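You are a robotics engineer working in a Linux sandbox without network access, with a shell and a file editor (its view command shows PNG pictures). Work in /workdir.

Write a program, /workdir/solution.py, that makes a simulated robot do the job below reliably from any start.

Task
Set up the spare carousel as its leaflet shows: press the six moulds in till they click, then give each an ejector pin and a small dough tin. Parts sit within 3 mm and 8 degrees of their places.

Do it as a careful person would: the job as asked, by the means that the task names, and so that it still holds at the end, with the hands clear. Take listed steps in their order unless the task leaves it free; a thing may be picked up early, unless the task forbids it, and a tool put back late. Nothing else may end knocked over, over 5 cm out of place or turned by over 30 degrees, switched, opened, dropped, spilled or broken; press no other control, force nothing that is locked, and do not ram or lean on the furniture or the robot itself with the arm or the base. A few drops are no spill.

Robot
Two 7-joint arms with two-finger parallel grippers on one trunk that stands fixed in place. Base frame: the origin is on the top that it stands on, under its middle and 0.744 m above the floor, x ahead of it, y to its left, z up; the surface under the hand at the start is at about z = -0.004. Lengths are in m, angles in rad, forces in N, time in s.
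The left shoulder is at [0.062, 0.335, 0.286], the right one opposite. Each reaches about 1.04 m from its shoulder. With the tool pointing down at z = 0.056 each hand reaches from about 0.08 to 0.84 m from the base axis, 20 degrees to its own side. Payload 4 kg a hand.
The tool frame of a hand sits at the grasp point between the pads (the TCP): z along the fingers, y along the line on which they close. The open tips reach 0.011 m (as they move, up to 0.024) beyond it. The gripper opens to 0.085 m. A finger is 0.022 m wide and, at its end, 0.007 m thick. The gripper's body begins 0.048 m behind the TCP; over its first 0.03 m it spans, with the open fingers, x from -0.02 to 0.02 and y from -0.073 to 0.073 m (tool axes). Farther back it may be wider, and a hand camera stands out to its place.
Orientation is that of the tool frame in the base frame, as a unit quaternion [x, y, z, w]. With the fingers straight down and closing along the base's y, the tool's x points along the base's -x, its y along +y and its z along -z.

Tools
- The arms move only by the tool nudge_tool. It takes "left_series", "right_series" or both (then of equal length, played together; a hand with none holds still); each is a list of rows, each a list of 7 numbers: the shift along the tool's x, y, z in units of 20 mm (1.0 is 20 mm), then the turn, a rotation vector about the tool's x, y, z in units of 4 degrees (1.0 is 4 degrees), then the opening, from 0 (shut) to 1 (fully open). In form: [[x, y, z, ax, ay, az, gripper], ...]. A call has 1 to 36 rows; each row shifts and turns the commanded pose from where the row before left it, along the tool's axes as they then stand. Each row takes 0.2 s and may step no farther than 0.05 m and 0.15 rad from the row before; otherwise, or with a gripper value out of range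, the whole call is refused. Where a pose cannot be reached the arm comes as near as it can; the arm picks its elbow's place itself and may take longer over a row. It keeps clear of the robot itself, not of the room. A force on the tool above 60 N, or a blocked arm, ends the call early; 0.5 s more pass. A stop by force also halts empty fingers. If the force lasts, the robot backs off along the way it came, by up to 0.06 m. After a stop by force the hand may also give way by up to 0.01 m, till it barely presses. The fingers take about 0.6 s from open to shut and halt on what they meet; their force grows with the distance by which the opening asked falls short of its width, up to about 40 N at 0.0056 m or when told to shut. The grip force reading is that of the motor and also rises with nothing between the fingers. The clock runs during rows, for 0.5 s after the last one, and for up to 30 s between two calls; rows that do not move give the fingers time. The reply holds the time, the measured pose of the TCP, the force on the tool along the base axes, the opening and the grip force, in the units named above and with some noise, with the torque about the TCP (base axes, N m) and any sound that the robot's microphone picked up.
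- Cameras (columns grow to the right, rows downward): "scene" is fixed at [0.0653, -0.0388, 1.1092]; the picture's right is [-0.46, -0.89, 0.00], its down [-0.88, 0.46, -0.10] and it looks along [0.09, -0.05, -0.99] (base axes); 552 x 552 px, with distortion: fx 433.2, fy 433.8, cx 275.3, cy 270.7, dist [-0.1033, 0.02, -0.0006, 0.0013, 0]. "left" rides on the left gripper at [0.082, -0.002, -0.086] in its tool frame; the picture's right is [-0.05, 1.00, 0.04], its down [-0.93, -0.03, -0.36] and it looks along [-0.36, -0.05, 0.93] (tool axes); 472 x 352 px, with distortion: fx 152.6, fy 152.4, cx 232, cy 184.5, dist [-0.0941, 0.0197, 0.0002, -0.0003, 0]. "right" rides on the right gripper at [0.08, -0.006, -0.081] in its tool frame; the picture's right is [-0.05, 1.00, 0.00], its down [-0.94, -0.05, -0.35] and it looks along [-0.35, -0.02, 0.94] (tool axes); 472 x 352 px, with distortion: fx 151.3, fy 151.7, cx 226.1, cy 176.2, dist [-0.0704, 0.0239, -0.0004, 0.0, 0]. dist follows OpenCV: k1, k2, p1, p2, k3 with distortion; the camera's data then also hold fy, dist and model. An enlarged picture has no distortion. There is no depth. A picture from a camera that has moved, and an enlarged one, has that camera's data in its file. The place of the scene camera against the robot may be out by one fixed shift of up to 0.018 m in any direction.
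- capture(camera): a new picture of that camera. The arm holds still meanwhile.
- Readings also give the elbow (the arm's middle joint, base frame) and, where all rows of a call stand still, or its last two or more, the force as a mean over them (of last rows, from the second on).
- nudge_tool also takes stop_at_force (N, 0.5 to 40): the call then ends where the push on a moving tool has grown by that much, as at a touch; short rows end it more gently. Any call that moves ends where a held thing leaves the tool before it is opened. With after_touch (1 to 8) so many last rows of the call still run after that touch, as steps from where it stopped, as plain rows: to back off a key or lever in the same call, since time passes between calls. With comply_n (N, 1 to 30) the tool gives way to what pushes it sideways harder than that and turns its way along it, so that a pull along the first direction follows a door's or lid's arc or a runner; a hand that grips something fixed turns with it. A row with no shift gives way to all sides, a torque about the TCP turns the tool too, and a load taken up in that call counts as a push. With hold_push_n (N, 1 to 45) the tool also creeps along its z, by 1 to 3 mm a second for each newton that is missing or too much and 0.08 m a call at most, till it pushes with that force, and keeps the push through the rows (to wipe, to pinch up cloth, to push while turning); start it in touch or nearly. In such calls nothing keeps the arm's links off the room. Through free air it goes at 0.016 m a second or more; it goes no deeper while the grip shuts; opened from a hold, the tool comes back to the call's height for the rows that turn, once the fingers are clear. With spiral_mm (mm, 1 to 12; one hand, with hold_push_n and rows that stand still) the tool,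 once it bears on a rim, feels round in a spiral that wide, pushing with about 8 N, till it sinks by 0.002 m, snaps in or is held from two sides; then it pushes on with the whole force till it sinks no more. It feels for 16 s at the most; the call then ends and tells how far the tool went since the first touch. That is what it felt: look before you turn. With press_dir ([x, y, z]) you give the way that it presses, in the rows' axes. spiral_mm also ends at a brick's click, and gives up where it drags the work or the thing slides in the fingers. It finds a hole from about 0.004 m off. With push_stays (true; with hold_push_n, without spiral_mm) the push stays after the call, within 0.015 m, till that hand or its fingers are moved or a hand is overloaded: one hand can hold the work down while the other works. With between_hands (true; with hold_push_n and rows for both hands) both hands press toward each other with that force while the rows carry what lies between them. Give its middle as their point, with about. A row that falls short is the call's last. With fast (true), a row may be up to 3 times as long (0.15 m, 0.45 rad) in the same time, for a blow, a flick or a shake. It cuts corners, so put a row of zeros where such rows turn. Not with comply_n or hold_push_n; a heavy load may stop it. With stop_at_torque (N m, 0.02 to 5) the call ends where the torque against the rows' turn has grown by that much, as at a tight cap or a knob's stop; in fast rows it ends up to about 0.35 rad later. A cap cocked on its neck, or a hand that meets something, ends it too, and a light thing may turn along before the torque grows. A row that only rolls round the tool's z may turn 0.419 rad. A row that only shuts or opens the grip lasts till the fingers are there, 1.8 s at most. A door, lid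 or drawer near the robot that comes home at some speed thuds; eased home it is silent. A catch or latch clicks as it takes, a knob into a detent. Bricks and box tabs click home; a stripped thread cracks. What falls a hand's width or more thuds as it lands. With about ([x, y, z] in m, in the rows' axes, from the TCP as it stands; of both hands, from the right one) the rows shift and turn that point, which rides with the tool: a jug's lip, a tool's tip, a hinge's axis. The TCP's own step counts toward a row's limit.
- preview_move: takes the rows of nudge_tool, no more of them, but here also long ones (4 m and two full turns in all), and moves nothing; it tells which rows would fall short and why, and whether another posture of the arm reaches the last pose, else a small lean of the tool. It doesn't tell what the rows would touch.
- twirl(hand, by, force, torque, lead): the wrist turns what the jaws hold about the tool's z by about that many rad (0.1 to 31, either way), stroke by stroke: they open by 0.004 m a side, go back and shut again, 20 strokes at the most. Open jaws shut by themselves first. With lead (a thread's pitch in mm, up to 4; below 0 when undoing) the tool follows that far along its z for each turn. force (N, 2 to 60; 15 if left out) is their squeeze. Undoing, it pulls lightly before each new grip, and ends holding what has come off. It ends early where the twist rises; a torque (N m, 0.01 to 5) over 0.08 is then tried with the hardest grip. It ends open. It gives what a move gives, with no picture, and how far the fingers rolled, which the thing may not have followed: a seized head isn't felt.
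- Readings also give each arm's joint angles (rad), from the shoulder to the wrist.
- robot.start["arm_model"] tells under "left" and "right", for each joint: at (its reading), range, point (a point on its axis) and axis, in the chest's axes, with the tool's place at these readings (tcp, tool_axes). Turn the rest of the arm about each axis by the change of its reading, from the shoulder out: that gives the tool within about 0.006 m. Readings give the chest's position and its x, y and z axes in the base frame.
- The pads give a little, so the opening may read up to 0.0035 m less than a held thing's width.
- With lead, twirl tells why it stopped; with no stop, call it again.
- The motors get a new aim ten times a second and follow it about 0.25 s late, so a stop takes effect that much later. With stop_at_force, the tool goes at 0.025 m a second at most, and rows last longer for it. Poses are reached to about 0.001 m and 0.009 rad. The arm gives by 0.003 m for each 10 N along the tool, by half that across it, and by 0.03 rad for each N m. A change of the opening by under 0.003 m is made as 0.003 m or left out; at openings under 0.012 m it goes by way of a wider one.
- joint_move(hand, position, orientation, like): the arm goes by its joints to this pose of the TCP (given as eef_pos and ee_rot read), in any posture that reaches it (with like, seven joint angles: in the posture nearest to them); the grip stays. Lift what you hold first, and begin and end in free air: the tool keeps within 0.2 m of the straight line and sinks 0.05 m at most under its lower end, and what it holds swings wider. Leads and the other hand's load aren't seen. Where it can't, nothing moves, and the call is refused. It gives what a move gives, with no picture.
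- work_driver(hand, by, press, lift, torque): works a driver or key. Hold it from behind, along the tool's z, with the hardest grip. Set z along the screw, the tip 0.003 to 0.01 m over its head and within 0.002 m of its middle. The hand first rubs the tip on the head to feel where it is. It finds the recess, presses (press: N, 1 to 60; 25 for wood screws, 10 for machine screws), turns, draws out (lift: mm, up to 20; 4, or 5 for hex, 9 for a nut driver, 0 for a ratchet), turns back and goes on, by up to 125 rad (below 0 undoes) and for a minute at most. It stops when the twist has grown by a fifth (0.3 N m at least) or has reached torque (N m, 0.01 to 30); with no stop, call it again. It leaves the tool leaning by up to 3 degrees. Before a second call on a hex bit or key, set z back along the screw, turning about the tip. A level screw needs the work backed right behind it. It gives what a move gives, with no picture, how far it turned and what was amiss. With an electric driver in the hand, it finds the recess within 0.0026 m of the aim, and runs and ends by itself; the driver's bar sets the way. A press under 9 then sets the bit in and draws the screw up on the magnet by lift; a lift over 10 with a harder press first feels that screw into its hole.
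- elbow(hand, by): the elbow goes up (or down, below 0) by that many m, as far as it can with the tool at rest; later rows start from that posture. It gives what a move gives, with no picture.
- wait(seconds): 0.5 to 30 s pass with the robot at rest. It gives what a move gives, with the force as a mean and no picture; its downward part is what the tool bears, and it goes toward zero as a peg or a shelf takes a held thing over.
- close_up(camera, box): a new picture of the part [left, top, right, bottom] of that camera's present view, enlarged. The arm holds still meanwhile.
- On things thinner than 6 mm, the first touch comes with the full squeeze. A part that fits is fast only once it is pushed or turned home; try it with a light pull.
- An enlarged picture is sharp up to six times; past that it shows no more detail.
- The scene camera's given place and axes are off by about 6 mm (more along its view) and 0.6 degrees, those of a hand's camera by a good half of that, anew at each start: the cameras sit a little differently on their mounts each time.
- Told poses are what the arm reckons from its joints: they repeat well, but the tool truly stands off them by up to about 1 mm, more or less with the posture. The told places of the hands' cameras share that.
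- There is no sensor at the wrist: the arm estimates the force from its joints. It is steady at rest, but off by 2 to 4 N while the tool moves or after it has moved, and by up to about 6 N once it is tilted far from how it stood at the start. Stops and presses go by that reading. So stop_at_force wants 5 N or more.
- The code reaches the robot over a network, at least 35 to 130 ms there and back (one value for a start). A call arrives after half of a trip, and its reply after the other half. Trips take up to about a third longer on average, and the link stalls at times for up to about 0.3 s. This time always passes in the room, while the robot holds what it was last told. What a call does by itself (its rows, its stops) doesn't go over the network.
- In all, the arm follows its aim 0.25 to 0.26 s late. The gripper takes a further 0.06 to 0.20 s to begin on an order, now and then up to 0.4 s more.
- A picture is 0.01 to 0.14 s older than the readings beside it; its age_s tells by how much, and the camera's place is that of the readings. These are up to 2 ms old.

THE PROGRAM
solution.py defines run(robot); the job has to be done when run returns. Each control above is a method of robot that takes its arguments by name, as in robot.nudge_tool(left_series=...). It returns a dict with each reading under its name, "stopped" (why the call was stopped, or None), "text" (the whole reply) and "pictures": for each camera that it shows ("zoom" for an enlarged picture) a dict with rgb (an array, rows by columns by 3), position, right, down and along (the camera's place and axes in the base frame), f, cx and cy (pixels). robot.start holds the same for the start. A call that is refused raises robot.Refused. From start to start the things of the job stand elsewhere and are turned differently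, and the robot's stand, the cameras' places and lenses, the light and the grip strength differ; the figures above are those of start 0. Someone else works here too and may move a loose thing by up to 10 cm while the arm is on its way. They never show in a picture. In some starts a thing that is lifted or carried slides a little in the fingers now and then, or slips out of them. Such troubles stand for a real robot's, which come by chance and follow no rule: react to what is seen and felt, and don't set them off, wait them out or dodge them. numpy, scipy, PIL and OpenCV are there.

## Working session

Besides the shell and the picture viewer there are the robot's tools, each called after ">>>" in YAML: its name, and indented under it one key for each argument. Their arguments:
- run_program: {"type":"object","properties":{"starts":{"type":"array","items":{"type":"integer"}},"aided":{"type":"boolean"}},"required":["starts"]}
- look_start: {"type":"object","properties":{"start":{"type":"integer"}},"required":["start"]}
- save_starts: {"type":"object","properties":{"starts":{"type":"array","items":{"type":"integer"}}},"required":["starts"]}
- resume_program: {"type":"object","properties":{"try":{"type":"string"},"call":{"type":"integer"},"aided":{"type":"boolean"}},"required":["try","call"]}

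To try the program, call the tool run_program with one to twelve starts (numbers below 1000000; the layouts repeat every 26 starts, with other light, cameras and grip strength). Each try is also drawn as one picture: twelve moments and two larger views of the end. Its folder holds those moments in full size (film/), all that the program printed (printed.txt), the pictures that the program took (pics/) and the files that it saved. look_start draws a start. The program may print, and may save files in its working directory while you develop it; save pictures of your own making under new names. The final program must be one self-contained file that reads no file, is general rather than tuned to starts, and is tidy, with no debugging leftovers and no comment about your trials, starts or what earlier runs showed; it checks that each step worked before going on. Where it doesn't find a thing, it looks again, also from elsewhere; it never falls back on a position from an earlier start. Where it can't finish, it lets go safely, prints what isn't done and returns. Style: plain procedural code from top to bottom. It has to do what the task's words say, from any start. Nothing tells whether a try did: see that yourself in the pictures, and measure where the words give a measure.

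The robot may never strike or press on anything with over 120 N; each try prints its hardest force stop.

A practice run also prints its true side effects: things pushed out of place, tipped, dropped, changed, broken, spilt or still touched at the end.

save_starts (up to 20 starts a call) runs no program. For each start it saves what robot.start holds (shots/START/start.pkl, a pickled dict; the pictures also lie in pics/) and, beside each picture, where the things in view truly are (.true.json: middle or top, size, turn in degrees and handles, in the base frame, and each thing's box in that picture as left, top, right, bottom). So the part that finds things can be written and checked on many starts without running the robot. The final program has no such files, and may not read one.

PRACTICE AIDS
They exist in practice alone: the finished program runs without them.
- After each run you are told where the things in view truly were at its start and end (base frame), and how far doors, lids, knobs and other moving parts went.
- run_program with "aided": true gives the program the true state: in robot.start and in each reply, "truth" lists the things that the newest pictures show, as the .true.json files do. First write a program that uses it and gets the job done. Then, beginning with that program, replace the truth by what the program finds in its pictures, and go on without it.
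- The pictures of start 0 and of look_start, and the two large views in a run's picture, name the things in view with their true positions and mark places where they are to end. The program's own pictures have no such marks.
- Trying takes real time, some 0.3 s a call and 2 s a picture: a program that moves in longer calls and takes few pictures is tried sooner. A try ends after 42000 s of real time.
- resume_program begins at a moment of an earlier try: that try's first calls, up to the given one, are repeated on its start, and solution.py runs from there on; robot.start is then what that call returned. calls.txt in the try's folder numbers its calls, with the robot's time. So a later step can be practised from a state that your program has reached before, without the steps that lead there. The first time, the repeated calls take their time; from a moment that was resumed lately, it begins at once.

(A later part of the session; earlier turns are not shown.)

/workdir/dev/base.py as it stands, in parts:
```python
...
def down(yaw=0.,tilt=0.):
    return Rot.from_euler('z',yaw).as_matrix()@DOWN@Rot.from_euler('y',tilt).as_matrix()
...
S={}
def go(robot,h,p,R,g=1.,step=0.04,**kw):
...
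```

```bash
cd /workdir; ls -R runs/003_start0; cut -c1-700 runs/003_start0/printed.txt; cat runs/003_start0/calls.txt | cut -c1-200
```

```text
runs/003_start0:
calls.txt
film
film.png
pics
printed.txt
solution.py

runs/003_start0/film:
00_0s.png
01_0s.png
02_0s.png
03_7s.png
04_7s.png
05_7s.png
06_7s.png
07_7s.png
08_7s.png
09_8s.png
10_8s.png
11_8s.png

runs/003_start0/pics:
000_left.json
000_left.png
000_right.json
000_right.png
000_scene.json
000_scene.png
001_zoom.json
001_zoom.png
002_zoom.json
002_zoom.png
004_right.json
004_right.png
005_zoom.json
005_zoom.png
007_left.json
007_left.png
008_zoom.json
008_zoom.png
011_right.json
011_right.png
012_zoom.json
012_zoom.png
013_zoom.json
013_zoom.png
['Refused', 'start']
2.77 times; it has an f, cx and cy of its own
{'position': array([ 0.0653, -0.0388,  1.1092]), 'right': array([-0.459 , -0.8884,  0.    ]), 'down': array([-0.8835,  0.4565, -0.1047]), 'along': array([ 0.093 , -0.0481, -0.9945]), 'f': 1201.0, 'cx': 351.1, 'cy': 830.5, 'age_s': 0.031} (552, 552, 3) ['stopped', 'text', '2.77 times; it has an f, cx and cy of its own', 'truth', 'pictures']
[{'name': 'steel ejector pin', 'centre': [0.072, 0.091, 0.014], 'size': [0.023, 0.022, 0.037], 'yaw': -92.0, 'tilt': 0, 'foot_top_z': [-0.004, 0.033]}, {'name': 'small dough tin', 'centre': [0.188, -0.467, 0.008], 'size': [0.052, 0.05, 0.017], 'yaw': 22.0, 'tilt': 0, 'foot_top_z': [0.0, 0.016]}, {'name': 'steel ejector pin', 'centre': [0.472, -0.16, 0.014], 'size': [0.023, 0.022, 0.037], 'yaw': 128.0, 'tilt': 0, 'foot_top_z': [-0.004, 0.033]}, {'name': 'small dough tin', 'centre': [0.191, -0.54, 0.008], 'size': [0.052, 0.05, 0.017], 'yaw': 1.0, 'tilt': 0, 'foot_top_z': [0.0, 0.016]}, {'name': 'steel ejector pin', 'centre': [0.049, -0.109, 0.014], 'size': [0.023, 0.022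, 0.037], 'yaw': 3.0, 't
go right [ 0.4  -0.25  0.2 ] err mm [-0.5  0.1 -0.2] [0.34 0.   0.23] None t 2.2 F [0.8, 0.0, -0.6] op 0.0852 0.1 []
t: 2.2
left_eef_pos: [0.4594, 0.0254, 0.3606]
left_ee_rot: [-0.001, 1.0, 0.0, 0.0]
left_wrist_force: [0.0, 0.0, 0.0]
left_torque: [-0.01, -0.04, -0.01]
left_opening: 0.0852
left_grasp_force: 0.1
left_joint angles: [0.412, 0.503, -0.447, 1.07, 0.209, 1.611, 2.34]
left_elbow: [0.2456, 0.2549, 0.6559]
right_eef_pos: [0.3995, -0.2499, 0.1998]
right_ee_rot: [0.002, 1.0, -0.003, 0.0]
right_wrist_force: [0.8, 0.0, -0.6]
right_torque: [0.0, 0.16, 0.01]
right_opening: 0.0852
right_grasp_force: 0.1
right_joint angles: [0.929, 0.29, 0.873, 1.997, -0.26, 0.972, -3.074]
right_elbow: [0.1409, -0.2349, 0.688]
right joints allow a turn about the tool's z of: [1.047, -6.283]
chest position: [0.0002, 0.0001, 0.2859]
chest axes: [[1.0, 0.0, 0.0], [0.0, 1.0, 0.0], [0.0, 0.0, 1.0]]
taken
[{'name': 'steel ejector pin', 'centre': [0.072, 0.091, 0.014], 'size': [0.023, 0.022, 0.037], 'yaw': -92.0, 'tilt': 0, 'foot_top_z': [-0.004, 0.033]}, {'name': 'small dough tin', 'centre': [0.188, -0.467, 0.008], 'size': [0.052, 0.05, 0.017], 'yaw': 22.0, 'tilt': 0, 'foot_top_z': [0.0, 0.016]}, {'name': 'steel ejector pin', 'centre': [0.472, -0.16, 0.014], 'size': [0.023, 0.022, 0.037], 'yaw': 128.0, 'tilt': 0, 'foot_top_z': [-0.004, 0.033]}, {'name': 'small dough tin', 'centre': [0.191, -0.54, 0.008], 'size': [0.052, 0.05, 0.017], 'yaw': 1.0, 'tilt': 0, 'foot_top_z': [0.0, 0.016]}, {'name': 'steel ejector pin', 'centre': [0.049, -0.109, 0.014], 'size': [0.023, 0.022, 0.037], 'yaw': 3.0, 't
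{'position': array([ 0.3202, -0.2555,  0.2808]), 'right': array([ 5.640e-02,  9.984e-01, -9.000e-04]), 'down': array([ 0.9352, -0.0525,  0.3502]), 'along': array([ 0.3496, -0.0205, -0.9367]), 'f': 317.6, 'cx': 227.2, 'cy': 299.8, 'age_s': 0.046} (351, 472, 3)
[{'name': 'steel ejector pin', 'centre': [0.072, 0.091, 0.014], 'size': [0.023, 0.022, 0.037], 'yaw': -92.0, 'tilt': 0, 'foot_top_z': [-0.004, 0.033]}, {'name': 'small dough tin', 'centre': [0.188, -0.467, 0.008], 'size': [0.052, 0.05, 0.017], 'yaw': 22.0, 'tilt': 0, 'foot_top_z': [0.0, 0.016]}, {'name': 'steel ejector pin', 'centre': [0.472, -0.16, 0.014], 'size': [0.023, 0.022, 0.037], 'yaw': 128.0, 'tilt': 0, 'foot_top_z': [-0.004, 0.033]}, {'name': 'small dough tin', 'centre': [0.191, -0.54, 0.008], 'size': [0.052, 0.05, 0.017], 'yaw': 1.0, 'tilt': 0, 'foot_top_z': [0.0, 0.016]}, {'name': 'steel ejector pin', 'centre': [0.049, -0.109, 0.014], 'size': [0.023, 0.022, 0.037], 'yaw': 3.0, 't
go left [0.36 0.02 0.09] err mm [ 0.2 -0.2  0.1] [ 0.   -0.11 -0.11] None t 4.7 F [0.0, -1.0, -0.9] op 0.0852 0.0 []
[{'name': 'steel ejector pin', 'centre': [0.072, 0.091, 0.014], 'size': [0.023, 0.022, 0.037], 'yaw': -92.0, 'tilt': 0, 'foot_top_z': [-0.004, 0.033]}, {'name': 'small dough tin', 'centre': [0.188, -0.467, 0.008], 'size': [0.052, 0.05, 0.017], 'yaw': 22.0, 'tilt': 0, 'foot_top_z': [0.0, 0.016]}, {'name': 'steel ejector pin', 'centre': [0.472, -0.16, 0.014], 'size': [0.023, 0.022, 0.037], 'yaw': 128.0, 'tilt': 0, 'foot_top_z': [-0.004, 0.033]}, {'name': 'small dough tin', 'centre': [0.191, -0.54, 0.008], 'size': [0.052, 0.05, 0.017], 'yaw': 1.0, 'tilt': 0, 'foot_top_z': [0.0, 0.016]}, {'name': 'steel ejector pin', 'centre': [0.049, -0.109, 0.014], 'size': [0.023, 0.022, 0.037], 'yaw': 3.0, 't
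[{'name': 'steel ejector pin', 'centre': [0.072, 0.091, 0.014], 'size': [0.023, 0.022, 0.037], 'yaw': -92.0, 'tilt': 0, 'foot_top_z': [-0.004, 0.033]}, {'name': 'small dough tin', 'centre': [0.188, -0.467, 0.008], 'size': [0.052, 0.05, 0.017], 'yaw': 22.0, 'tilt': 0, 'foot_top_z': [0.0, 0.016]}, {'name': 'steel ejector pin', 'centre': [0.472, -0.16, 0.014], 'size': [0.023, 0.022, 0.037], 'yaw': 128.0, 'tilt': 0, 'foot_top_z': [-0.004, 0.033]}, {'name': 'small dough tin', 'centre': [0.191, -0.54, 0.008], 'size': [0.052, 0.05, 0.017], 'yaw': 1.0, 'tilt': 0, 'foot_top_z': [0.0, 0.016]}, {'name': 'steel ejector pin', 'centre': [0.049, -0.109, 0.014], 'size': [0.023, 0.022, 0.037], 'yaw': 3.0, 't
go right [ 0.36 -0.47  0.07] err mm [-0.1 -0.5 -0.8] [-0.23  0.23  0.11] None t 7.0 F [1.9, 0.8, 0.5] op 0.0852 0.1 []
[{'name': 'steel ejector pin', 'centre': [0.072, 0.091, 0.014], 'size': [0.023, 0.022, 0.037], 'yaw': -92.0, 'tilt': 0, 'foot_top_z': [-0.004, 0.033]}, {'name': 'small dough tin', 'centre': [0.188, -0.467, 0.008], 'size': [0.052, 0.05, 0.017], 'yaw': 22.0, 'tilt': 0, 'foot_top_z': [0.0, 0.016]}, {'name': 'steel ejector pin', 'centre': [0.472, -0.16, 0.014], 'size': [0.023, 0.022, 0.037], 'yaw': 128.0, 'tilt': 0, 'foot_top_z': [-0.004, 0.033]}, {'name': 'small dough tin', 'centre': [0.191, -0.54, 0.008], 'size': [0.052, 0.05, 0.017], 'yaw': 1.0, 'tilt': 0, 'foot_top_z': [0.0, 0.016]}, {'name': 'steel ejector pin', 'centre': [0.049, -0.109, 0.014], 'size': [0.023, 0.022, 0.037], 'yaw': 3.0, 't
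[{'name': 'steel ejector pin', 'centre': [0.072, 0.091, 0.014], 'size': [0.023, 0.022, 0.037], 'yaw': -92.0, 'tilt': 0, 'foot_top_z': [-0.004, 0.033]}, {'name': 'small dough tin', 'centre': [0.188, -0.467, 0.008], 'size': [0.052, 0.05, 0.017], 'yaw': 22.0, 'tilt': 0, 'foot_top_z': [0.0, 0.016]}, {'name': 'steel ejector pin', 'centre': [0.472, -0.16, 0.014], 'size': [0.023, 0.022, 0.037], 'yaw': 128.0, 'tilt': 0, 'foot_top_z': [-0.004, 0.033]}, {'name': 'small dough tin', 'centre': [0.191, -0.54, 0.008], 'size': [0.052, 0.05, 0.017], 'yaw': 1.0, 'tilt': 0, 'foot_top_z': [0.0, 0.016]}, {'name': 'steel ejector pin', 'centre': [0.049, -0.109, 0.014], 'size': [0.023, 0.022, 0.037], 'yaw': 3.0, 't
[{'name': 'steel ejector pin', 'centre': [0.072, 0.091, 0.014], 'size': [0.023, 0.022, 0.037], 'yaw': -92.0, 'tilt': 0, 'foot_top_z': [-0.004, 0.033]}, {'name': 'small dough tin', 'centre': [0.188, -0.467, 0.008], 'size': [0.052, 0.05, 0.017], 'yaw': 22.0, 'tilt': 0, 'foot_top_z': [0.0, 0.016]}, {'name': 'steel ejector pin', 'centre': [0.472, -0.16, 0.014], 'size': [0.023, 0.022, 0.037], 'yaw': 128.0, 'tilt': 0, 'foot_top_z': [-0.004, 0.033]}, {'name': 'small dough tin', 'centre': [0.191, -0.54, 0.008], 'size': [0.052, 0.05, 0.017], 'yaw': 1.0, 'tilt': 0, 'foot_top_z': [0.0, 0.016]}, {'name': 'steel ejector pin', 'centre': [0.049, -0.109, 0.014], 'size': [0.023, 0.022, 0.037], 'yaw': 3.0, 't
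{'stopped': None, 'text': 'right hand would fall short: row 2, 3 (row 2: the arm would meet the other arm; short by 0.192 m and 0.0 rad; another posture of the arm reaches the last pose)', 'right hand would fall short': 'row 2, 3 (row 2: the arm would meet the other arm; short by 0.192 m and 0.0 rad; another posture of the arm reaches the last pose)', 'truth': [{'name': 'steel ejector pin', 'centre': [0.072, 0.091, 0.014], 'size': [0.023, 0.022, 0.037], 'yaw': -92.0, 'tilt': 0, 'foot_top_z': [-0.004, 0.033]}, {'name': 'small dough tin', 'centre': [0.188, -0.467, 0.008], 'size': [0.052, 0.05, 0.017], 'yaw': 22.0, 'tilt': 0, 'foot_top_z': [0.0, 0.016]}, {'name': 'steel ejector pin', 'centre': 
1 0.1 s close_up
2 0.2 s close_up
3 2.2 s nudge_tool
4 2.3 s capture
5 2.4 s close_up
6 4.7 s nudge_tool
7 4.8 s capture
8 4.9 s close_up
9 7.0 s nudge_tool
10 7.1 s capture
11 7.2 s close_up
12 7.3 s close_up
13 7.5 s preview_move
```

View /workdir/runs/003_start0/film.png

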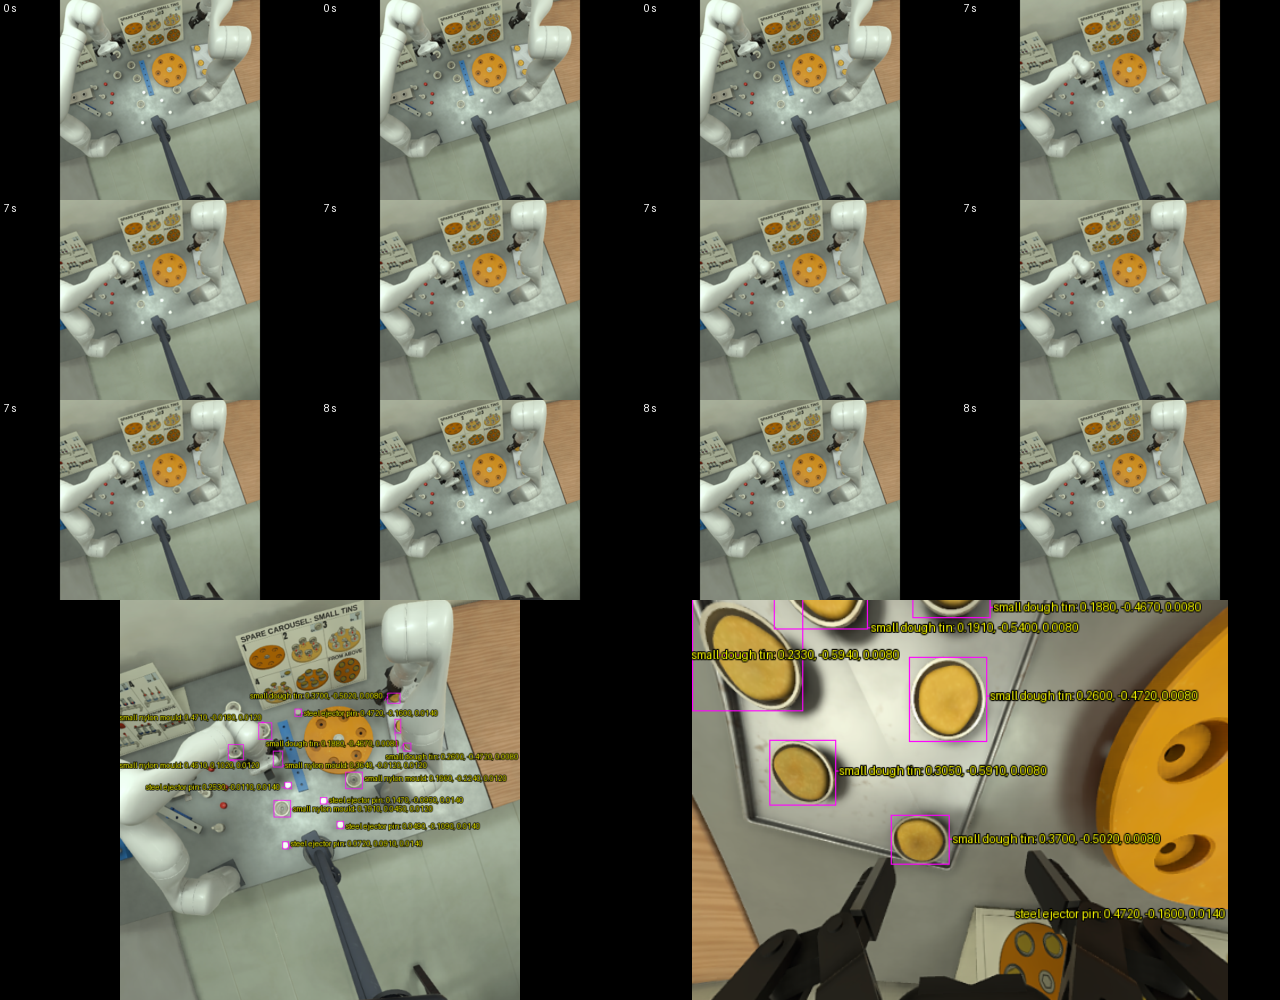

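```bash
cd /workdir; cat > dev/m.py <<'E'
import sys,cv2,numpy as np
out=sys.argv[1]; cols=int(sys.argv[2]); W=int(sys.argv[3]); fs=sys.argv[4:]
ims=[]
for f in fs:
    im=cv2.imread(f); im=cv2.resize(im,(W,int(im.shape[0]*W/im.shape[1])),interpolation=cv2.INTER_CUBIC if W>im.shape[1] else cv2.INTER_AREA)
    cv2.putText(im,f.split('/')[-1][:-4],(3,14),0,0.5,(0,0,255),1); ims.append(im)
H=max(i.shape[0] for i in ims)
ims=[np.vstack([i,np.zeros((H-i.shape[0],W,3),np.uint8)]) for i in ims]
while len(ims)%cols: ims.append(ims[0]*0)
cv2.imwrite(out,np.vstack([np.hstack(ims[i:i+cols]) for i in range(0,len(ims),cols)]))
E
P=runs/003_start0/pics; python3 dev/m.py dev/v/a.png 2 800 $P/001_zoom.png $P/002_zoom.png; python3 dev/m.py dev/v/b.png 3 600 $P/004_right.png $P/005_zoom.png $P/007_left.png $P/008_zoom.png $P/012_zoom.png $P/013_zoom.png
```

```text
(no output)
```

View /workdir/dev/v/a.png

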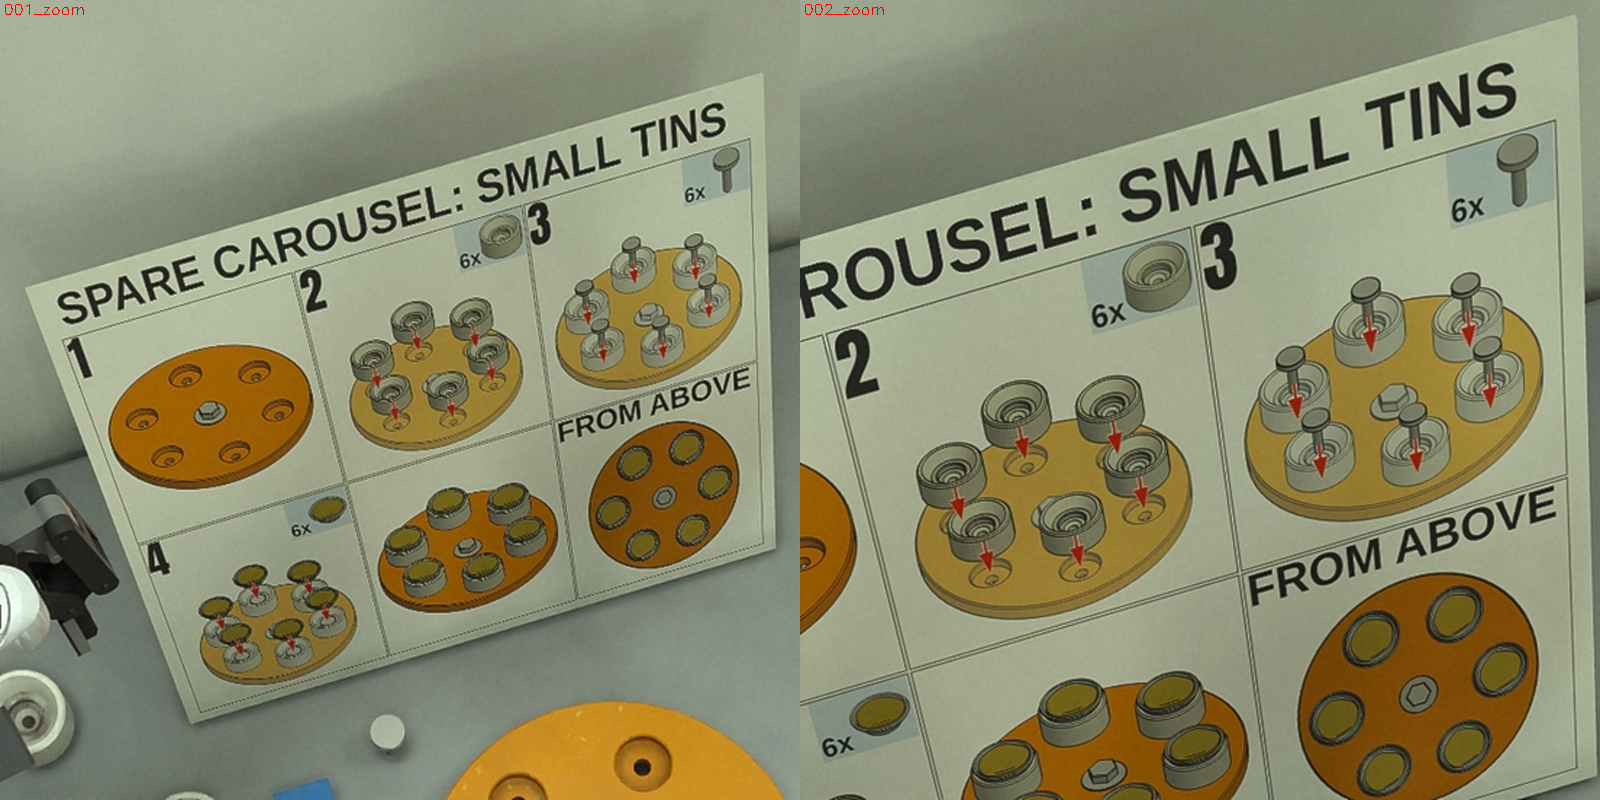

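View /workdir/dev/v/b.png

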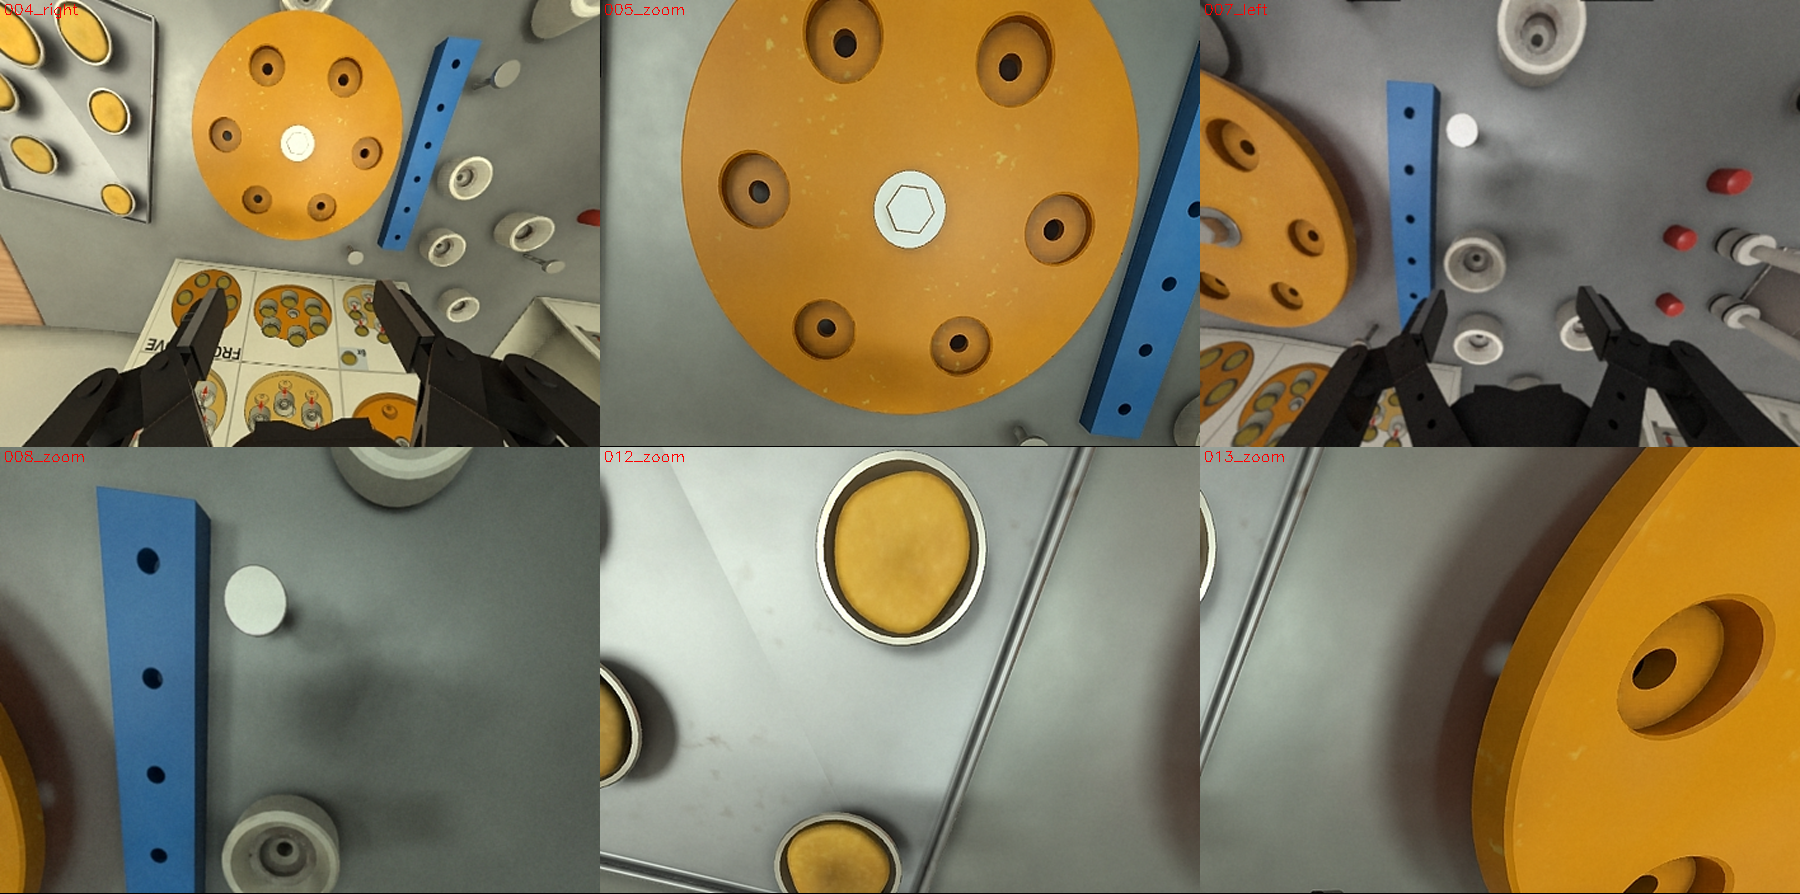

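>>> save_starts:
  starts: [26,52,78,104,33,59,85,111,42,68,94,120,29,55,81,36,62,88,49,75]

```text
shots/26: start.pkl, pics/000_scene.true.json, pics/000_right.true.json, pics/000_left.true.json
shots/52: start.pkl, pics/000_scene.true.json, pics/000_right.true.json, pics/000_left.true.json
shots/78: start.pkl, pics/000_scene.true.json, pics/000_right.true.json, pics/000_left.true.json
shots/104: start.pkl, pics/000_scene.true.json, pics/000_right.true.json, pics/000_left.true.json
shots/33: start.pkl, pics/000_scene.true.json, pics/000_right.true.json, pics/000_left.true.json
shots/59: start.pkl, pics/000_scene.true.json, pics/000_right.true.json, pics/000_left.true.json
shots/85: start.pkl, pics/000_scene.true.json, pics/000_right.true.json, pics/000_left.true.json
shots/111: start.pkl, pics/000_scene.true.json, pics/000_right.true.json, pics/000_left.true.json
shots/42: start.pkl, pics/000_scene.true.json, pics/000_right.true.json, pics/000_left.true.json
shots/68: start.pkl, pics/000_scene.true.json, pics/000_right.true.json, pics/000_left.true.json
shots/94: start.pkl, pics/000_scene.true.json, pics/000_right.true.json, pics/000_left.true.json
shots/120: start.pkl, pics/000_scene.true.json, pics/000_right.true.json, pics/000_left.true.json
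shots/29: start.pkl, pics/000_scene.true.json, pics/000_right.true.json, pics/000_left.true.json
shots/55: start.pkl, pics/000_scene.true.json, pics/000_right.true.json, pics/000_left.true.json
shots/81: start.pkl, pics/000_scene.true.json, pics/000_right.true.json, pics/000_left.true.json
shots/36: start.pkl, pics/000_scene.true.json, pics/000_right.true.json, pics/000_left.true.json
shots/62: start.pkl, pics/000_scene.true.json, pics/000_right.true.json, pics/000_left.true.json
shots/88: start.pkl, pics/000_scene.true.json, pics/000_right.true.json, pics/000_left.true.json
shots/49: start.pkl, pics/000_scene.true.json, pics/000_right.true.json, pics/000_left.true.json
shots/75: start.pkl, pics/000_scene.true.json, pics/000_right.true.json, pics/000_left.true.json
```

```bash
cd /workdir; cat > dev/tr.py <<'E'
import json,glob,sys,pickle
for i in sys.argv[1:]:
    T={}
    for f in glob.glob(f'shots/{i}/pics/*.true.json'):
        for t in json.load(open(f))['things']:
            T[(t['name'],tuple(t['centre']))]=t
    s=pickle.load(open(f'shots/{i}/start.pkl','rb'))
    print('---',i,s['left_eef_pos'],s['right_eef_pos'],s['pictures']['scene']['position'],s['pictures']['left']['f'],s['pictures']['right']['f'])
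    names=sorted(set(k[0] for k in T))
    for n in names:
        L=[t for k,t in T.items() if k[0]==n]
        print(n[-5:],len(L),L[0]['size'],set(tuple(t['foot_top_z']) for t in L),set(t['tilt'] for t in L),' '.join('%d,%d'%(t['centre'][0]*1000,t['centre'][1]*1000) for t in L))
E
python3 dev/tr.py 0 26 52 7 33 59 85 16 42 68
```

```text
--- 0 [0.4594, 0.0255, 0.3608] [0.4162, -0.47, 0.2946] [ 0.0653 -0.0388  1.1092] 152.6 151.3
h tin 6 [0.052, 0.05, 0.017] {(0.0, 0.016)} {0} 188,-467 191,-540 260,-472 233,-594 370,-502 305,-591
mould 4 [0.054, 0.056, 0.033] {(-0.004, 0.029)} {0} 166,-224 191,45 364,-12 451,102
r pin 6 [0.023, 0.022, 0.037] {(-0.004, 0.033)} {0} 72,91 472,-160 49,-109 147,-95 253,-11 507,152
--- 26 [0.5424, -0.0333, 0.2953] [0.484, -0.4374, 0.2893] [-0.0834  0.2962  0.9471] 156.0 156.8
h tin 6 [0.052, 0.05, 0.017] {(0.0, 0.016)} {0} 188,-467 191,-540 260,-472 233,-594 370,-502 305,-591
mould 4 [0.054, 0.056, 0.033] {(-0.004, 0.029)} {0} 166,-224 191,45 364,-12 451,102
r pin 6 [0.023, 0.022, 0.037] {(-0.004, 0.033)} {0} 72,91 472,-160 49,-109 147,-95 253,-11 507,152
--- 52 [0.4565, 0.0574, 0.364] [0.5029, -0.5887, 0.2686] [0.0565 0.1455 1.0651] 163.2 161.7
h tin 6 [0.052, 0.05, 0.017] {(0.0, 0.016)} {0} 188,-467 191,-540 260,-472 233,-594 370,-502 305,-591
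mould 4 [0.054, 0.056, 0.033] {(-0.004, 0.029)} {0} 166,-224 191,45 364,-12 451,102
r pin 6 [0.023, 0.022, 0.037] {(-0.004, 0.033)} {0} 72,91 472,-160 49,-109 147,-95 253,-11 507,152
--- 7 [0.3759, -0.0046, 0.2615] [0.4339, -0.6144, 0.3227] [-0.0086 -0.3435  1.4691] 180.9 155.8
h tin 6 [0.05, 0.049, 0.016] {(-0.005, 0.011)} {0} 349,-550 383,-653 431,-530 454,-646 501,-541 521,-612
mould 4 [0.052, 0.055, 0.032] {(-0.01, 0.023)} {0} 60,-176 99,-19 345,-57 198,-2
r pin 6 [0.022, 0.022, 0.036] {(-0.01, 0.026), (-0.004, 0.031)} {0} 489,-328 460,55 567,-388 206,-383 197,-264 217,-102
--- 33 [0.3757, -0.0175, 0.2532] [0.4092, -0.6315, 0.2927] [-0.0496 -0.3905  1.4584] 171.6 177.2
h tin 6 [0.05, 0.049, 0.016] {(-0.005, 0.011)} {0} 349,-550 383,-653 431,-530 454,-646 501,-541 521,-612
mould 4 [0.052, 0.055, 0.032] {(-0.01, 0.023)} {0} 60,-176 99,-19 345,-57 198,-2
r pin 6 [0.022, 0.022, 0.036] {(-0.01, 0.026), (-0.004, 0.031)} {0} 489,-328 460,55 567,-388 206,-383 197,-264 217,-102
--- 59 [0.5431, -0.0204, 0.3262] [0.3706, -0.5321, 0.3381] [-0.1689 -0.2419  1.421 ] 162.5 158.9
h tin 6 [0.05, 0.049, 0.016] {(-0.005, 0.011)} {0} 349,-550 383,-653 431,-530 454,-646 501,-541 521,-612
mould 4 [0.052, 0.055, 0.032] {(-0.01, 0.023)} {0} 60,-176 99,-19 345,-57 198,-2
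r pin 6 [0.022, 0.022, 0.036] {(-0.01, 0.026), (-0.004, 0.031)} {0} 489,-328 460,55 567,-388 206,-383 197,-264 217,-102
--- 85 [0.5428, -0.0263, 0.3291] [0.4146, -0.4544, 0.3217] [ 0.2783 -1.1292  0.7254] 153.3 151.6
h tin 6 [0.05, 0.049, 0.016] {(-0.005, 0.011)} {0} 349,-550 383,-653 431,-530 454,-646 501,-541 521,-612
mould 4 [0.052, 0.055, 0.032] {(-0.01, 0.023)} {0} 60,-176 99,-19 345,-57 198,-2
r pin 6 [0.022, 0.022, 0.036] {(-0.01, 0.026), (-0.004, 0.031)} {0} 489,-328 460,55 567,-388 206,-383 197,-264 217,-102
--- 16 [0.4528, -0.08, 0.3549] [0.4982, -0.5672, 0.2706] [-0.1572 -0.7112  1.1574] 178.4 136.9
h tin 6 [0.049, 0.048, 0.016] {(0.0, 0.016)} {0} 9,-953 47,-1037 109,-900 141,-999 193,-908 213,-979
mould 4 [0.051, 0.054, 0.032] {(-0.004, 0.028)} {0} 214,-435 128,-428 -85,-349 262,-372
r pin 6 [0.022, 0.021, 0.035] {(-0.004, 0.031)} {0} 299,-464 368,-459 30,-567 104,-591 405,-284 47,-498
--- 42 [0.4586, -0.0342, 0.364] [0.4478, -0.5036, 0.2686] [-0.6066 -1.3348  1.0768] 140.5 159.3
h tin 6 [0.049, 0.048, 0.016] {(0.0, 0.016)} {0} 10,-953 48,-1037 110,-900 141,-999 193,-908 213,-979
mould 4 [0.051, 0.054, 0.032] {(-0.004, 0.028)} {0} 214,-435 128,-428 -85,-349 262,-372
r pin 6 [0.022, 0.021, 0.035] {(-0.004, 0.031)} {0} 299,-464 368,-459 31,-567 104,-590 405,-284 47,-498
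--- 68 [0.5433, -0.0028, 0.2813] [0.4002, -0.4825, 0.309] [-0.1053 -0.6509  1.2455] 163.8 158.1
h tin 6 [0.049, 0.048, 0.016] {(0.0, 0.016)} {0} 10,-953 48,-1037 110,-900 141,-999 193,-908 213,-979
mould 4 [0.051, 0.054, 0.032] {(-0.004, 0.028)} {0} 214,-435 128,-428 -85,-349 262,-372
r pin 6 [0.022, 0.021, 0.035] {(-0.004, 0.031)} {0} 299,-464 368,-459 31,-567 104,-590 405,-284 47,-498
```

```bash
cd /workdir; cat >> dev/base.py <<'E'
def project(c,P):
    d=np.asarray(P,float)-c['position']; z=d@c['along']; x=d@c['right']/z; y=d@c['down']/z
    if 'dist' in c:
        k1,k2,p1,p2,k3=c['dist']; r2=x*x+y*y; s=1+k1*r2+k2*r2*r2
        x,y=x*s+2*p1*x*y+p2*(r2+2*x*x),y*s+p1*(r2+2*y*y)+2*p2*x*y
    return np.stack([c['cx']+c['f']*x,c['cy']+c.get('fy',c['f'])*y],-1)
def zoom(robot,h,c,P,half):
    u,v=project(c,P); w=half*c['f']/((np.array(P)-c['position'])@c['along'])
    H,W=c['rgb'].shape[:2]
    b=[u-w*W/H,v-w,u+w*W/H,v+w]
    try:
        r=robot.close_up(camera=h,box=[int(round(x)) for x in b]); print('zoom',P,np.round(b),r['text'])
        return r['pictures']['zoom']
    except robot.Refused as e: print('refused',e)
E
cat dev/base.py > solution.py; cat >> solution.py <<'E'
def run(robot):
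    S['r']=robot.start
    r=go(robot,'right',[0.25,-0.7,0.3],down(-1.0))
    R=down(-np.pi/2,np.radians(-60)); print(R)
    r=go(robot,'left',[0.38,0.10,0.25],R)
    r=go(robot,'left',[0.33,0.10,0.10],R); print(r['text'])
    c=robot.capture(camera='left')['pictures']['left']; print(c['position'])
    s=robot.capture(camera='scene')['pictures']['scene']
    zoom(robot,'left',c,[0.364,-0.012,0.012],0.03)
    zoom(robot,'left',c,[0.253,-0.011,0.014],0.03)
    zoom(robot,'left',c,[0.32,-0.24,0.02],0.12)
    r=go(robot,'right',[0.42,-0.47,0.2],down(0.6,np.radians(-20)))
    r=go(robot,'right',[0.42,-0.15,0.2],down(1.2,np.radians(-20))); print(r['text'])
    c=robot.capture(camera='right')['pictures']['right']
    r=go(robot,'left',[0.33,0.10,0.2],R)
    r=go(robot,'right',[0.40,-0.2,0.15],down(0,0)); print(r['text'])
    c=robot.capture(camera='left')['pictures']['left']; print(c['position'])
    zoom(robot,'left',c,[0.37,-0.2,0.25],0.15)
    r=go(robot,'right',[0.40,-0.2,0.15],down(-np.pi/2,0)); print(r['text'])
    zoom(robot,'left',c,[0.40,-0.2,0.25],0.15)
    r=go(robot,'right',[0.45,-0.55,0.15],down(-1.2,0.0))
    r=go(robot,'right',[0.47,-0.60,0.03],down(-1.2,np.radians(30))); print(r['text'])
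    c=robot.capture(camera='right')['pictures']['right']
    r=go(robot,'right',[0.47,-0.60,0.15],down(-1.2,0))
    r=go(robot,'right',[0.42,-0.62,0.15],down(-1.5,-0.9))
    r=go(robot,'right',[0.35,-0.47,0.12],down(-1.9,-0.9)); print(r['text'])
    r=go(robot,'right',[0.35,-0.52,0.08],down(-1.9,-0.9)); print(r['text'])
    c=robot.capture(camera='right')['pictures']['right']
    zoom(robot,'right',c,[0.305,-0.591,0.008],0.03)
    r=go(robot,'left',[0.33,0.10,0.2],down(-2.6,-0.8)); print(r['text'])
    c=robot.capture(camera='left')['pictures']['left']; print(c['position'])
E
```

```text
(no output)
```

>>> run_program:
  starts: [0]
  aided: true

```text
start 0: the program ran to its end; ended at 36 s after 28 calls; force stops 0; side effects: none; picture: runs/005_start0/film.png
truly, at the start (base frame, m): steel ejector pin middle [0.072, 0.091, 0.014], turned -92.0 degrees; small dough tin middle [0.188, -0.467, 0.008], turned 22.0 degrees; steel ejector pin middle [0.472, -0.16, 0.014], turned 128.0 degrees; small dough tin middle [0.191, -0.54, 0.008], turned 1.0 degrees; steel ejector pin middle [0.049, -0.109, 0.014], turned 3.0 degrees; small dough tin middle [0.26, -0.472, 0.008], turned 121.0 degrees; steel ejector pin middle [0.147, -0.095, 0.014], turned -144.0 degrees; small dough tin middle [0.233, -0.594, 0.008], turned 75.0 degrees; steel ejector pin middle [0.253, -0.011, 0.014], turned 170.0 degrees; small dough tin middle [0.37, -0.502, 0.008], turned -14.0 degrees; steel ejector pin middle [0.507, 0.152, 0.014], turned 154.0 degrees; small dough tin middle [0.305, -0.591, 0.008], turned -2.0 degrees; small nylon mould middle [0.166, -0.224, 0.012], turned 70.0 degrees; small nylon mould middle [0.191, 0.045, 0.012], turned 6.0 degrees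; small nylon mould middle [0.364, -0.012, 0.012], turned -133.0 degrees; small nylon mould middle [0.451, 0.102, 0.012], turned -175.0 degrees
truly, at the end (base frame, m): steel ejector pin middle [0.072, 0.091, 0.014], turned -92.0 degrees; small dough tin middle [0.188, -0.467, 0.008], turned 22.0 degrees; steel ejector pin middle [0.472, -0.16, 0.014], turned 128.0 degrees; small dough tin middle [0.191, -0.54, 0.008], turned 1.0 degrees; steel ejector pin middle [0.049, -0.109, 0.014], turned 3.0 degrees; small dough tin middle [0.26, -0.472, 0.008], turned 121.0 degrees; steel ejector pin middle [0.147, -0.095, 0.014], turned -144.0 degrees; small dough tin middle [0.233, -0.594, 0.008], turned 75.0 degrees; steel ejector pin middle [0.253, -0.011, 0.014], turned 170.0 degrees; small dough tin middle [0.37, -0.502, 0.008], turned -14.0 degrees; steel ejector pin middle [0.507, 0.152, 0.014], turned 154.0 degrees; small dough tin middle [0.305, -0.591, 0.008], turned -2.0 degrees; small nylon mould middle [0.166, -0.224, 0.012], turned 70.0 degrees; small nylon mould middle [0.191, 0.045, 0.012], turned 6.0 degrees; small nylon mould middle [0.364, -0.012, 0.012], turned -133.0 degrees; small nylon mould middle [0.451, 0.102, 0.012], turned -175.0 degrees
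4.72] None t 33.4 F [-0.7, -1.2, 0.5] op 0.0852 0.0 []
t: 33.4
left_eef_pos: [0.3419, 0.098, 0.2142]
left_ee_rot: [0.617, 0.61, -0.348, 0.354]
left_wrist_force: [0.6, 0.3, 1.2]
left_torque: [-0.19, 0.14, 0.3]
left_opening: 0.0852
left_grasp_force: 0.0
left_joint angles: [-0.497, 2.023, -2.543, 2.349, 1.398, 1.536, 3.016]
left_elbow: [0.386, 0.5269, 0.1059]
right_eef_pos: [0.418, -0.6191, 0.1499]
right_ee_rot: [0.613, 0.662, -0.296, 0.314]
right_wrist_force: [-0.7, -1.2, 0.5]
right_torque: [0.42, -0.04, 0.05]
right_opening: 0.0852
right_grasp_force: 0.0
right_joint angles: [0.593, 1.833, 2.131, 2.217, -1.515, 1.283, -3.061]
right_elbow: [0.4039, -0.116, 0.1712]
right hand out of reach, approached as far as the arm can: row 1 (row 1: joint 7 at its end (1 is at the shoulder); short by 0.034 m and 0.105 rad)
right joints allow a turn about the tool's z of: [0.0, -6.109]
the left upper arm leant on something, up to 11 N
chest position: [0.0002, 0.0001, 0.2859]
chest axes: [[1.0, 0.0, 0.0001], [0.0, 1.0, 0.0002], [-0.0001, -0.0002, 1.0]]
hardest press of base, trunk or arm so far: 93 N
stops so far: 2
zoom [0.305, -0.591, 0.008] [ 42.  18. 147.  96.] 4.20 times; it has an f, cx and cy of its own
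go left [0.33 0.1  0.2 ] err mm [18.3  5.7 16.2] [-47.68 -11.24 -35.02] stopped in row 1 (left hand): the arm was blocked (upper arm on something outside); the commanded pose is now the measured one t 35.3 F [0.7, 1.3, -0.8] op 0.0852 0.1 []
t: 35.3
left_eef_pos: [0.3483, 0.1057, 0.2162]
left_ee_rot: [0.619, 0.611, -0.34, 0.356]
left_wrist_force: [0.7, 1.3, -0.8]
left_torque: [-0.55, 0.12, -0.01]
left_opening: 0.0852
left_grasp_force: 0.1
left_joint angles: [-0.534, 2.002, -2.524, 2.334, 1.381, 1.52, 3.046]
left_elbow: [0.3818, 0.54, 0.1129]
right_eef_pos: [0.4182, -0.6188, 0.1497]
right_ee_rot: [0.612, 0.662, -0.297, 0.314]
right_wrist_force: [0.0, -1.2, 0.7]
right_torque: [0.41, 0.03, -0.03]
right_opening: 0.0852
right_grasp_force: 0.1
right_joint angles: [0.595, 1.834, 2.131, 2.217, -1.515, 1.281, -3.063]
right_elbow: [0.4039, -0.116, 0.1712]
left joints allow a turn about the tool's z of: [0.0, -6.283]
the left upper arm leant on something, up to 65 N
chest position: [0.0002, 0.0001, 0.2859]
chest axes: [[1.0, 0.0, 0.0], [0.0, 1.0, 0.0], [0.0, 0.0, 1.0]]
hardest press of base, trunk or arm so far: 93 N
stops so far: 3
stopped in row 1 (left hand): the arm was blocked (upper arm on something outside); the commanded pose is now the measured one
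[0.347  0.2218 0.1895]
```

```bash
cd /workdir; grep -E "^go|joint angles|^zoom|leant|elbow" runs/005_start0/printed.txt | cut -c1-220 | head -50; P=runs/005_start0/pics; ls $P | grep png | tr '\n' ' '; python3 dev/m.py dev/v/b.png 3 620 $(ls $P/*.png | grep -v 000_ | head -9)
```

```text
go right [ 0.25 -0.7   0.3 ] err mm [-0.1  0.  -0.4] [ 0.01  0.26 -0.17] None t 2.3 F [1.0, -0.4, 0.2] op 0.0852 0.1 []
go left [0.38 0.1  0.25] err mm [ 0.2  0.  -0.7] [-0.14 -0.09  0.08] None t 7.0 F [2.0, 0.2, 1.1] op 0.0852 0.1 []
go left [0.33 0.1  0.1 ] err mm [ 39.9  -2.8 147. ] [-0.11  0.56  0.62] stopped in row 2 (left hand): the arm was blocked (upper arm on something outside); the commanded pose is now the measured one t 9.0 F [1.4, 1.4, -0
left_joint angles: [-0.407, 1.972, -2.662, 2.234, 1.379, 1.634, 3.025]
left_elbow: [0.41, 0.499, 0.1241]
right_joint angles: [-0.318, 0.412, 1.141, 1.59, -0.377, 1.388, -2.637]
right_elbow: [0.2219, -0.3929, 0.669]
the left upper arm leant on something, up to 95 N
zoom [0.364, -0.012, 0.012] [209.  71. 257. 107.] 8.65 times; it has an f, cx and cy of its own
zoom [0.253, -0.011, 0.014] [148.  78. 195. 113.] 8.55 times; it has an f, cx and cy of its own
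zoom [0.32, -0.24, 0.02] [172. 109. 274. 185.] 4.44 times; it has an f, cx and cy of its own
go right [ 0.42 -0.47  0.2 ] err mm [ 0.7 -0.1 -1. ] [ 0.3   0.32 -0.04] None t 12.8 F [1.1, -2.2, -0.6] op 0.0852 0.1 []
go right [ 0.42 -0.15  0.2 ] err mm [ 0.2 -1.4  2.8] [ 0.02 -0.06 -0.15] None t 16.0 F [0.7, -0.4, -0.5] op 0.0852 0.1 []
left_joint angles: [-0.407, 1.974, -2.662, 2.234, 1.379, 1.634, 3.025]
left_elbow: [0.41, 0.499, 0.1241]
right_joint angles: [0.461, 0.216, 0.264, 2.063, -0.529, 0.74, -1.777]
right_elbow: [0.1449, -0.294, 0.696]
go left [0.33 0.1  0.2 ] err mm [12.  -2.  14.3] [-0.32  0.49  0.74] stopped in row 2 (left hand): the arm was blocked (upper arm on something outside); the commanded pose is now the measured one t 17.3 F [1.1, 0.1, 1.2]
go right [ 0.4  -0.2   0.15] err mm [-0.2  0.4  0.2] [-0.11  0.11  0.  ] None t 19.9 F [1.1, -0.4, -1.1] op 0.0852 0.0 []
left_joint angles: [-0.499, 2.023, -2.543, 2.349, 1.396, 1.538, 3.016]
left_elbow: [0.3859, 0.5269, 0.1059]
right_joint angles: [0.981, 0.424, 0.833, 2.033, -0.415, 0.86, -3.056]
right_elbow: [0.165, -0.1869, 0.6671]
the left upper arm leant on something, up to 10 N
zoom [0.37, -0.2, 0.25] [176. 176. 331. 292.] 2.79 times; it has an f, cx and cy of its own
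go right [ 0.4  -0.2   0.15] err mm [-0.7 -0.6 -0.2] [ -0.16  -0.16 -34.72] None t 22.7 F [-0.5, -0.4, -0.1] op 0.0852 0.1 []
left_joint angles: [-0.497, 2.023, -2.543, 2.349, 1.398, 1.538, 3.016]
left_elbow: [0.3859, 0.5269, 0.1059]
right_joint angles: [1.126, 1.478, 2.176, 2.044, -1.18, 2.047, -3.063]
right_elbow: [0.254, 0.0418, 0.3191]
the left upper arm leant on something, up to 10 N
zoom [0.4, -0.2, 0.25] [187. 175. 343. 292.] 2.75 times; it has an f, cx and cy of its own
go right [ 0.45 -0.55  0.15] err mm [ 0.   0.9 -1.5] [-0.22  0.29  0.06] None t 25.9 F [1.0, 0.6, 0.2] op 0.0852 0.1 []
go right [ 0.47 -0.6   0.03] err mm [ 0.1 -0.6  0.4] [0.04 0.12 0.25] None t 27.4 F [1.9, -1.0, 2.3] op 0.0852 0.0 []
left_joint angles: [-0.497, 2.023, -2.543, 2.351, 1.398, 1.538, 3.016]
left_elbow: [0.3861, 0.527, 0.1049]
right_joint angles: [-0.257, 1.372, 1.269, 1.154, -1.18, 1.902, -2.988]
right_elbow: [0.4579, -0.445, 0.3629]
the left upper arm leant on something, up to 19 N
go right [ 0.47 -0.6   0.15] err mm [-0.2  0.9 -0.1] [-0.19 -0.28 -0.26] None t 29.2 F [3.3, 0.2, -0.4] op 0.0852 0.1 []
go right [ 0.42 -0.62  0.15] err mm [-0.3 -0.4 -0.3] [ 0.17  0.26 -0.34] None t 31.8 F [-0.6, -1.0, 1.1] op 0.0852 0.0 []
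go right [ 0.35 -0.47  0.12] err mm [  69.1 -149.4   29.8] [-17.89   0.26 -14.74] None t 32.6 F [0.1, -1.6, 0.1] op 0.0852 0.1 []
left_joint angles: [-0.497, 2.023, -2.543, 2.349, 1.398, 1.536, 3.016]
left_elbow: [0.386, 0.5269, 0.1059]
right_joint angles: [0.599, 1.826, 2.119, 2.213, -1.511, 1.267, -3.065]
right_elbow: [0.404, -0.114, 0.1749]
the left upper arm leant on something, up to 12 N
go right [ 0.35 -0.52  0.08] err mm [ 68.  -99.1  69.9] [-17.77   0.36 -14.72] None t 33.4 F [-0.7, -1.2, 0.5] op 0.0852 0.0 []
left_joint angles: [-0.497, 2.023, -2.543, 2.349, 1.398, 1.536, 3.016]
left_elbow: [0.386, 0.5269, 0.1059]
000_left.png 000_right.png 000_scene.png 005_left.png 006_scene.png 007_zoom.png 008_zoom.png 009_zoom.png 013_right.png 016_left.png 017_zoom.png 020_zoom.png 023_right.png 029_right.png 030_zoom.png 033_left.png 
```

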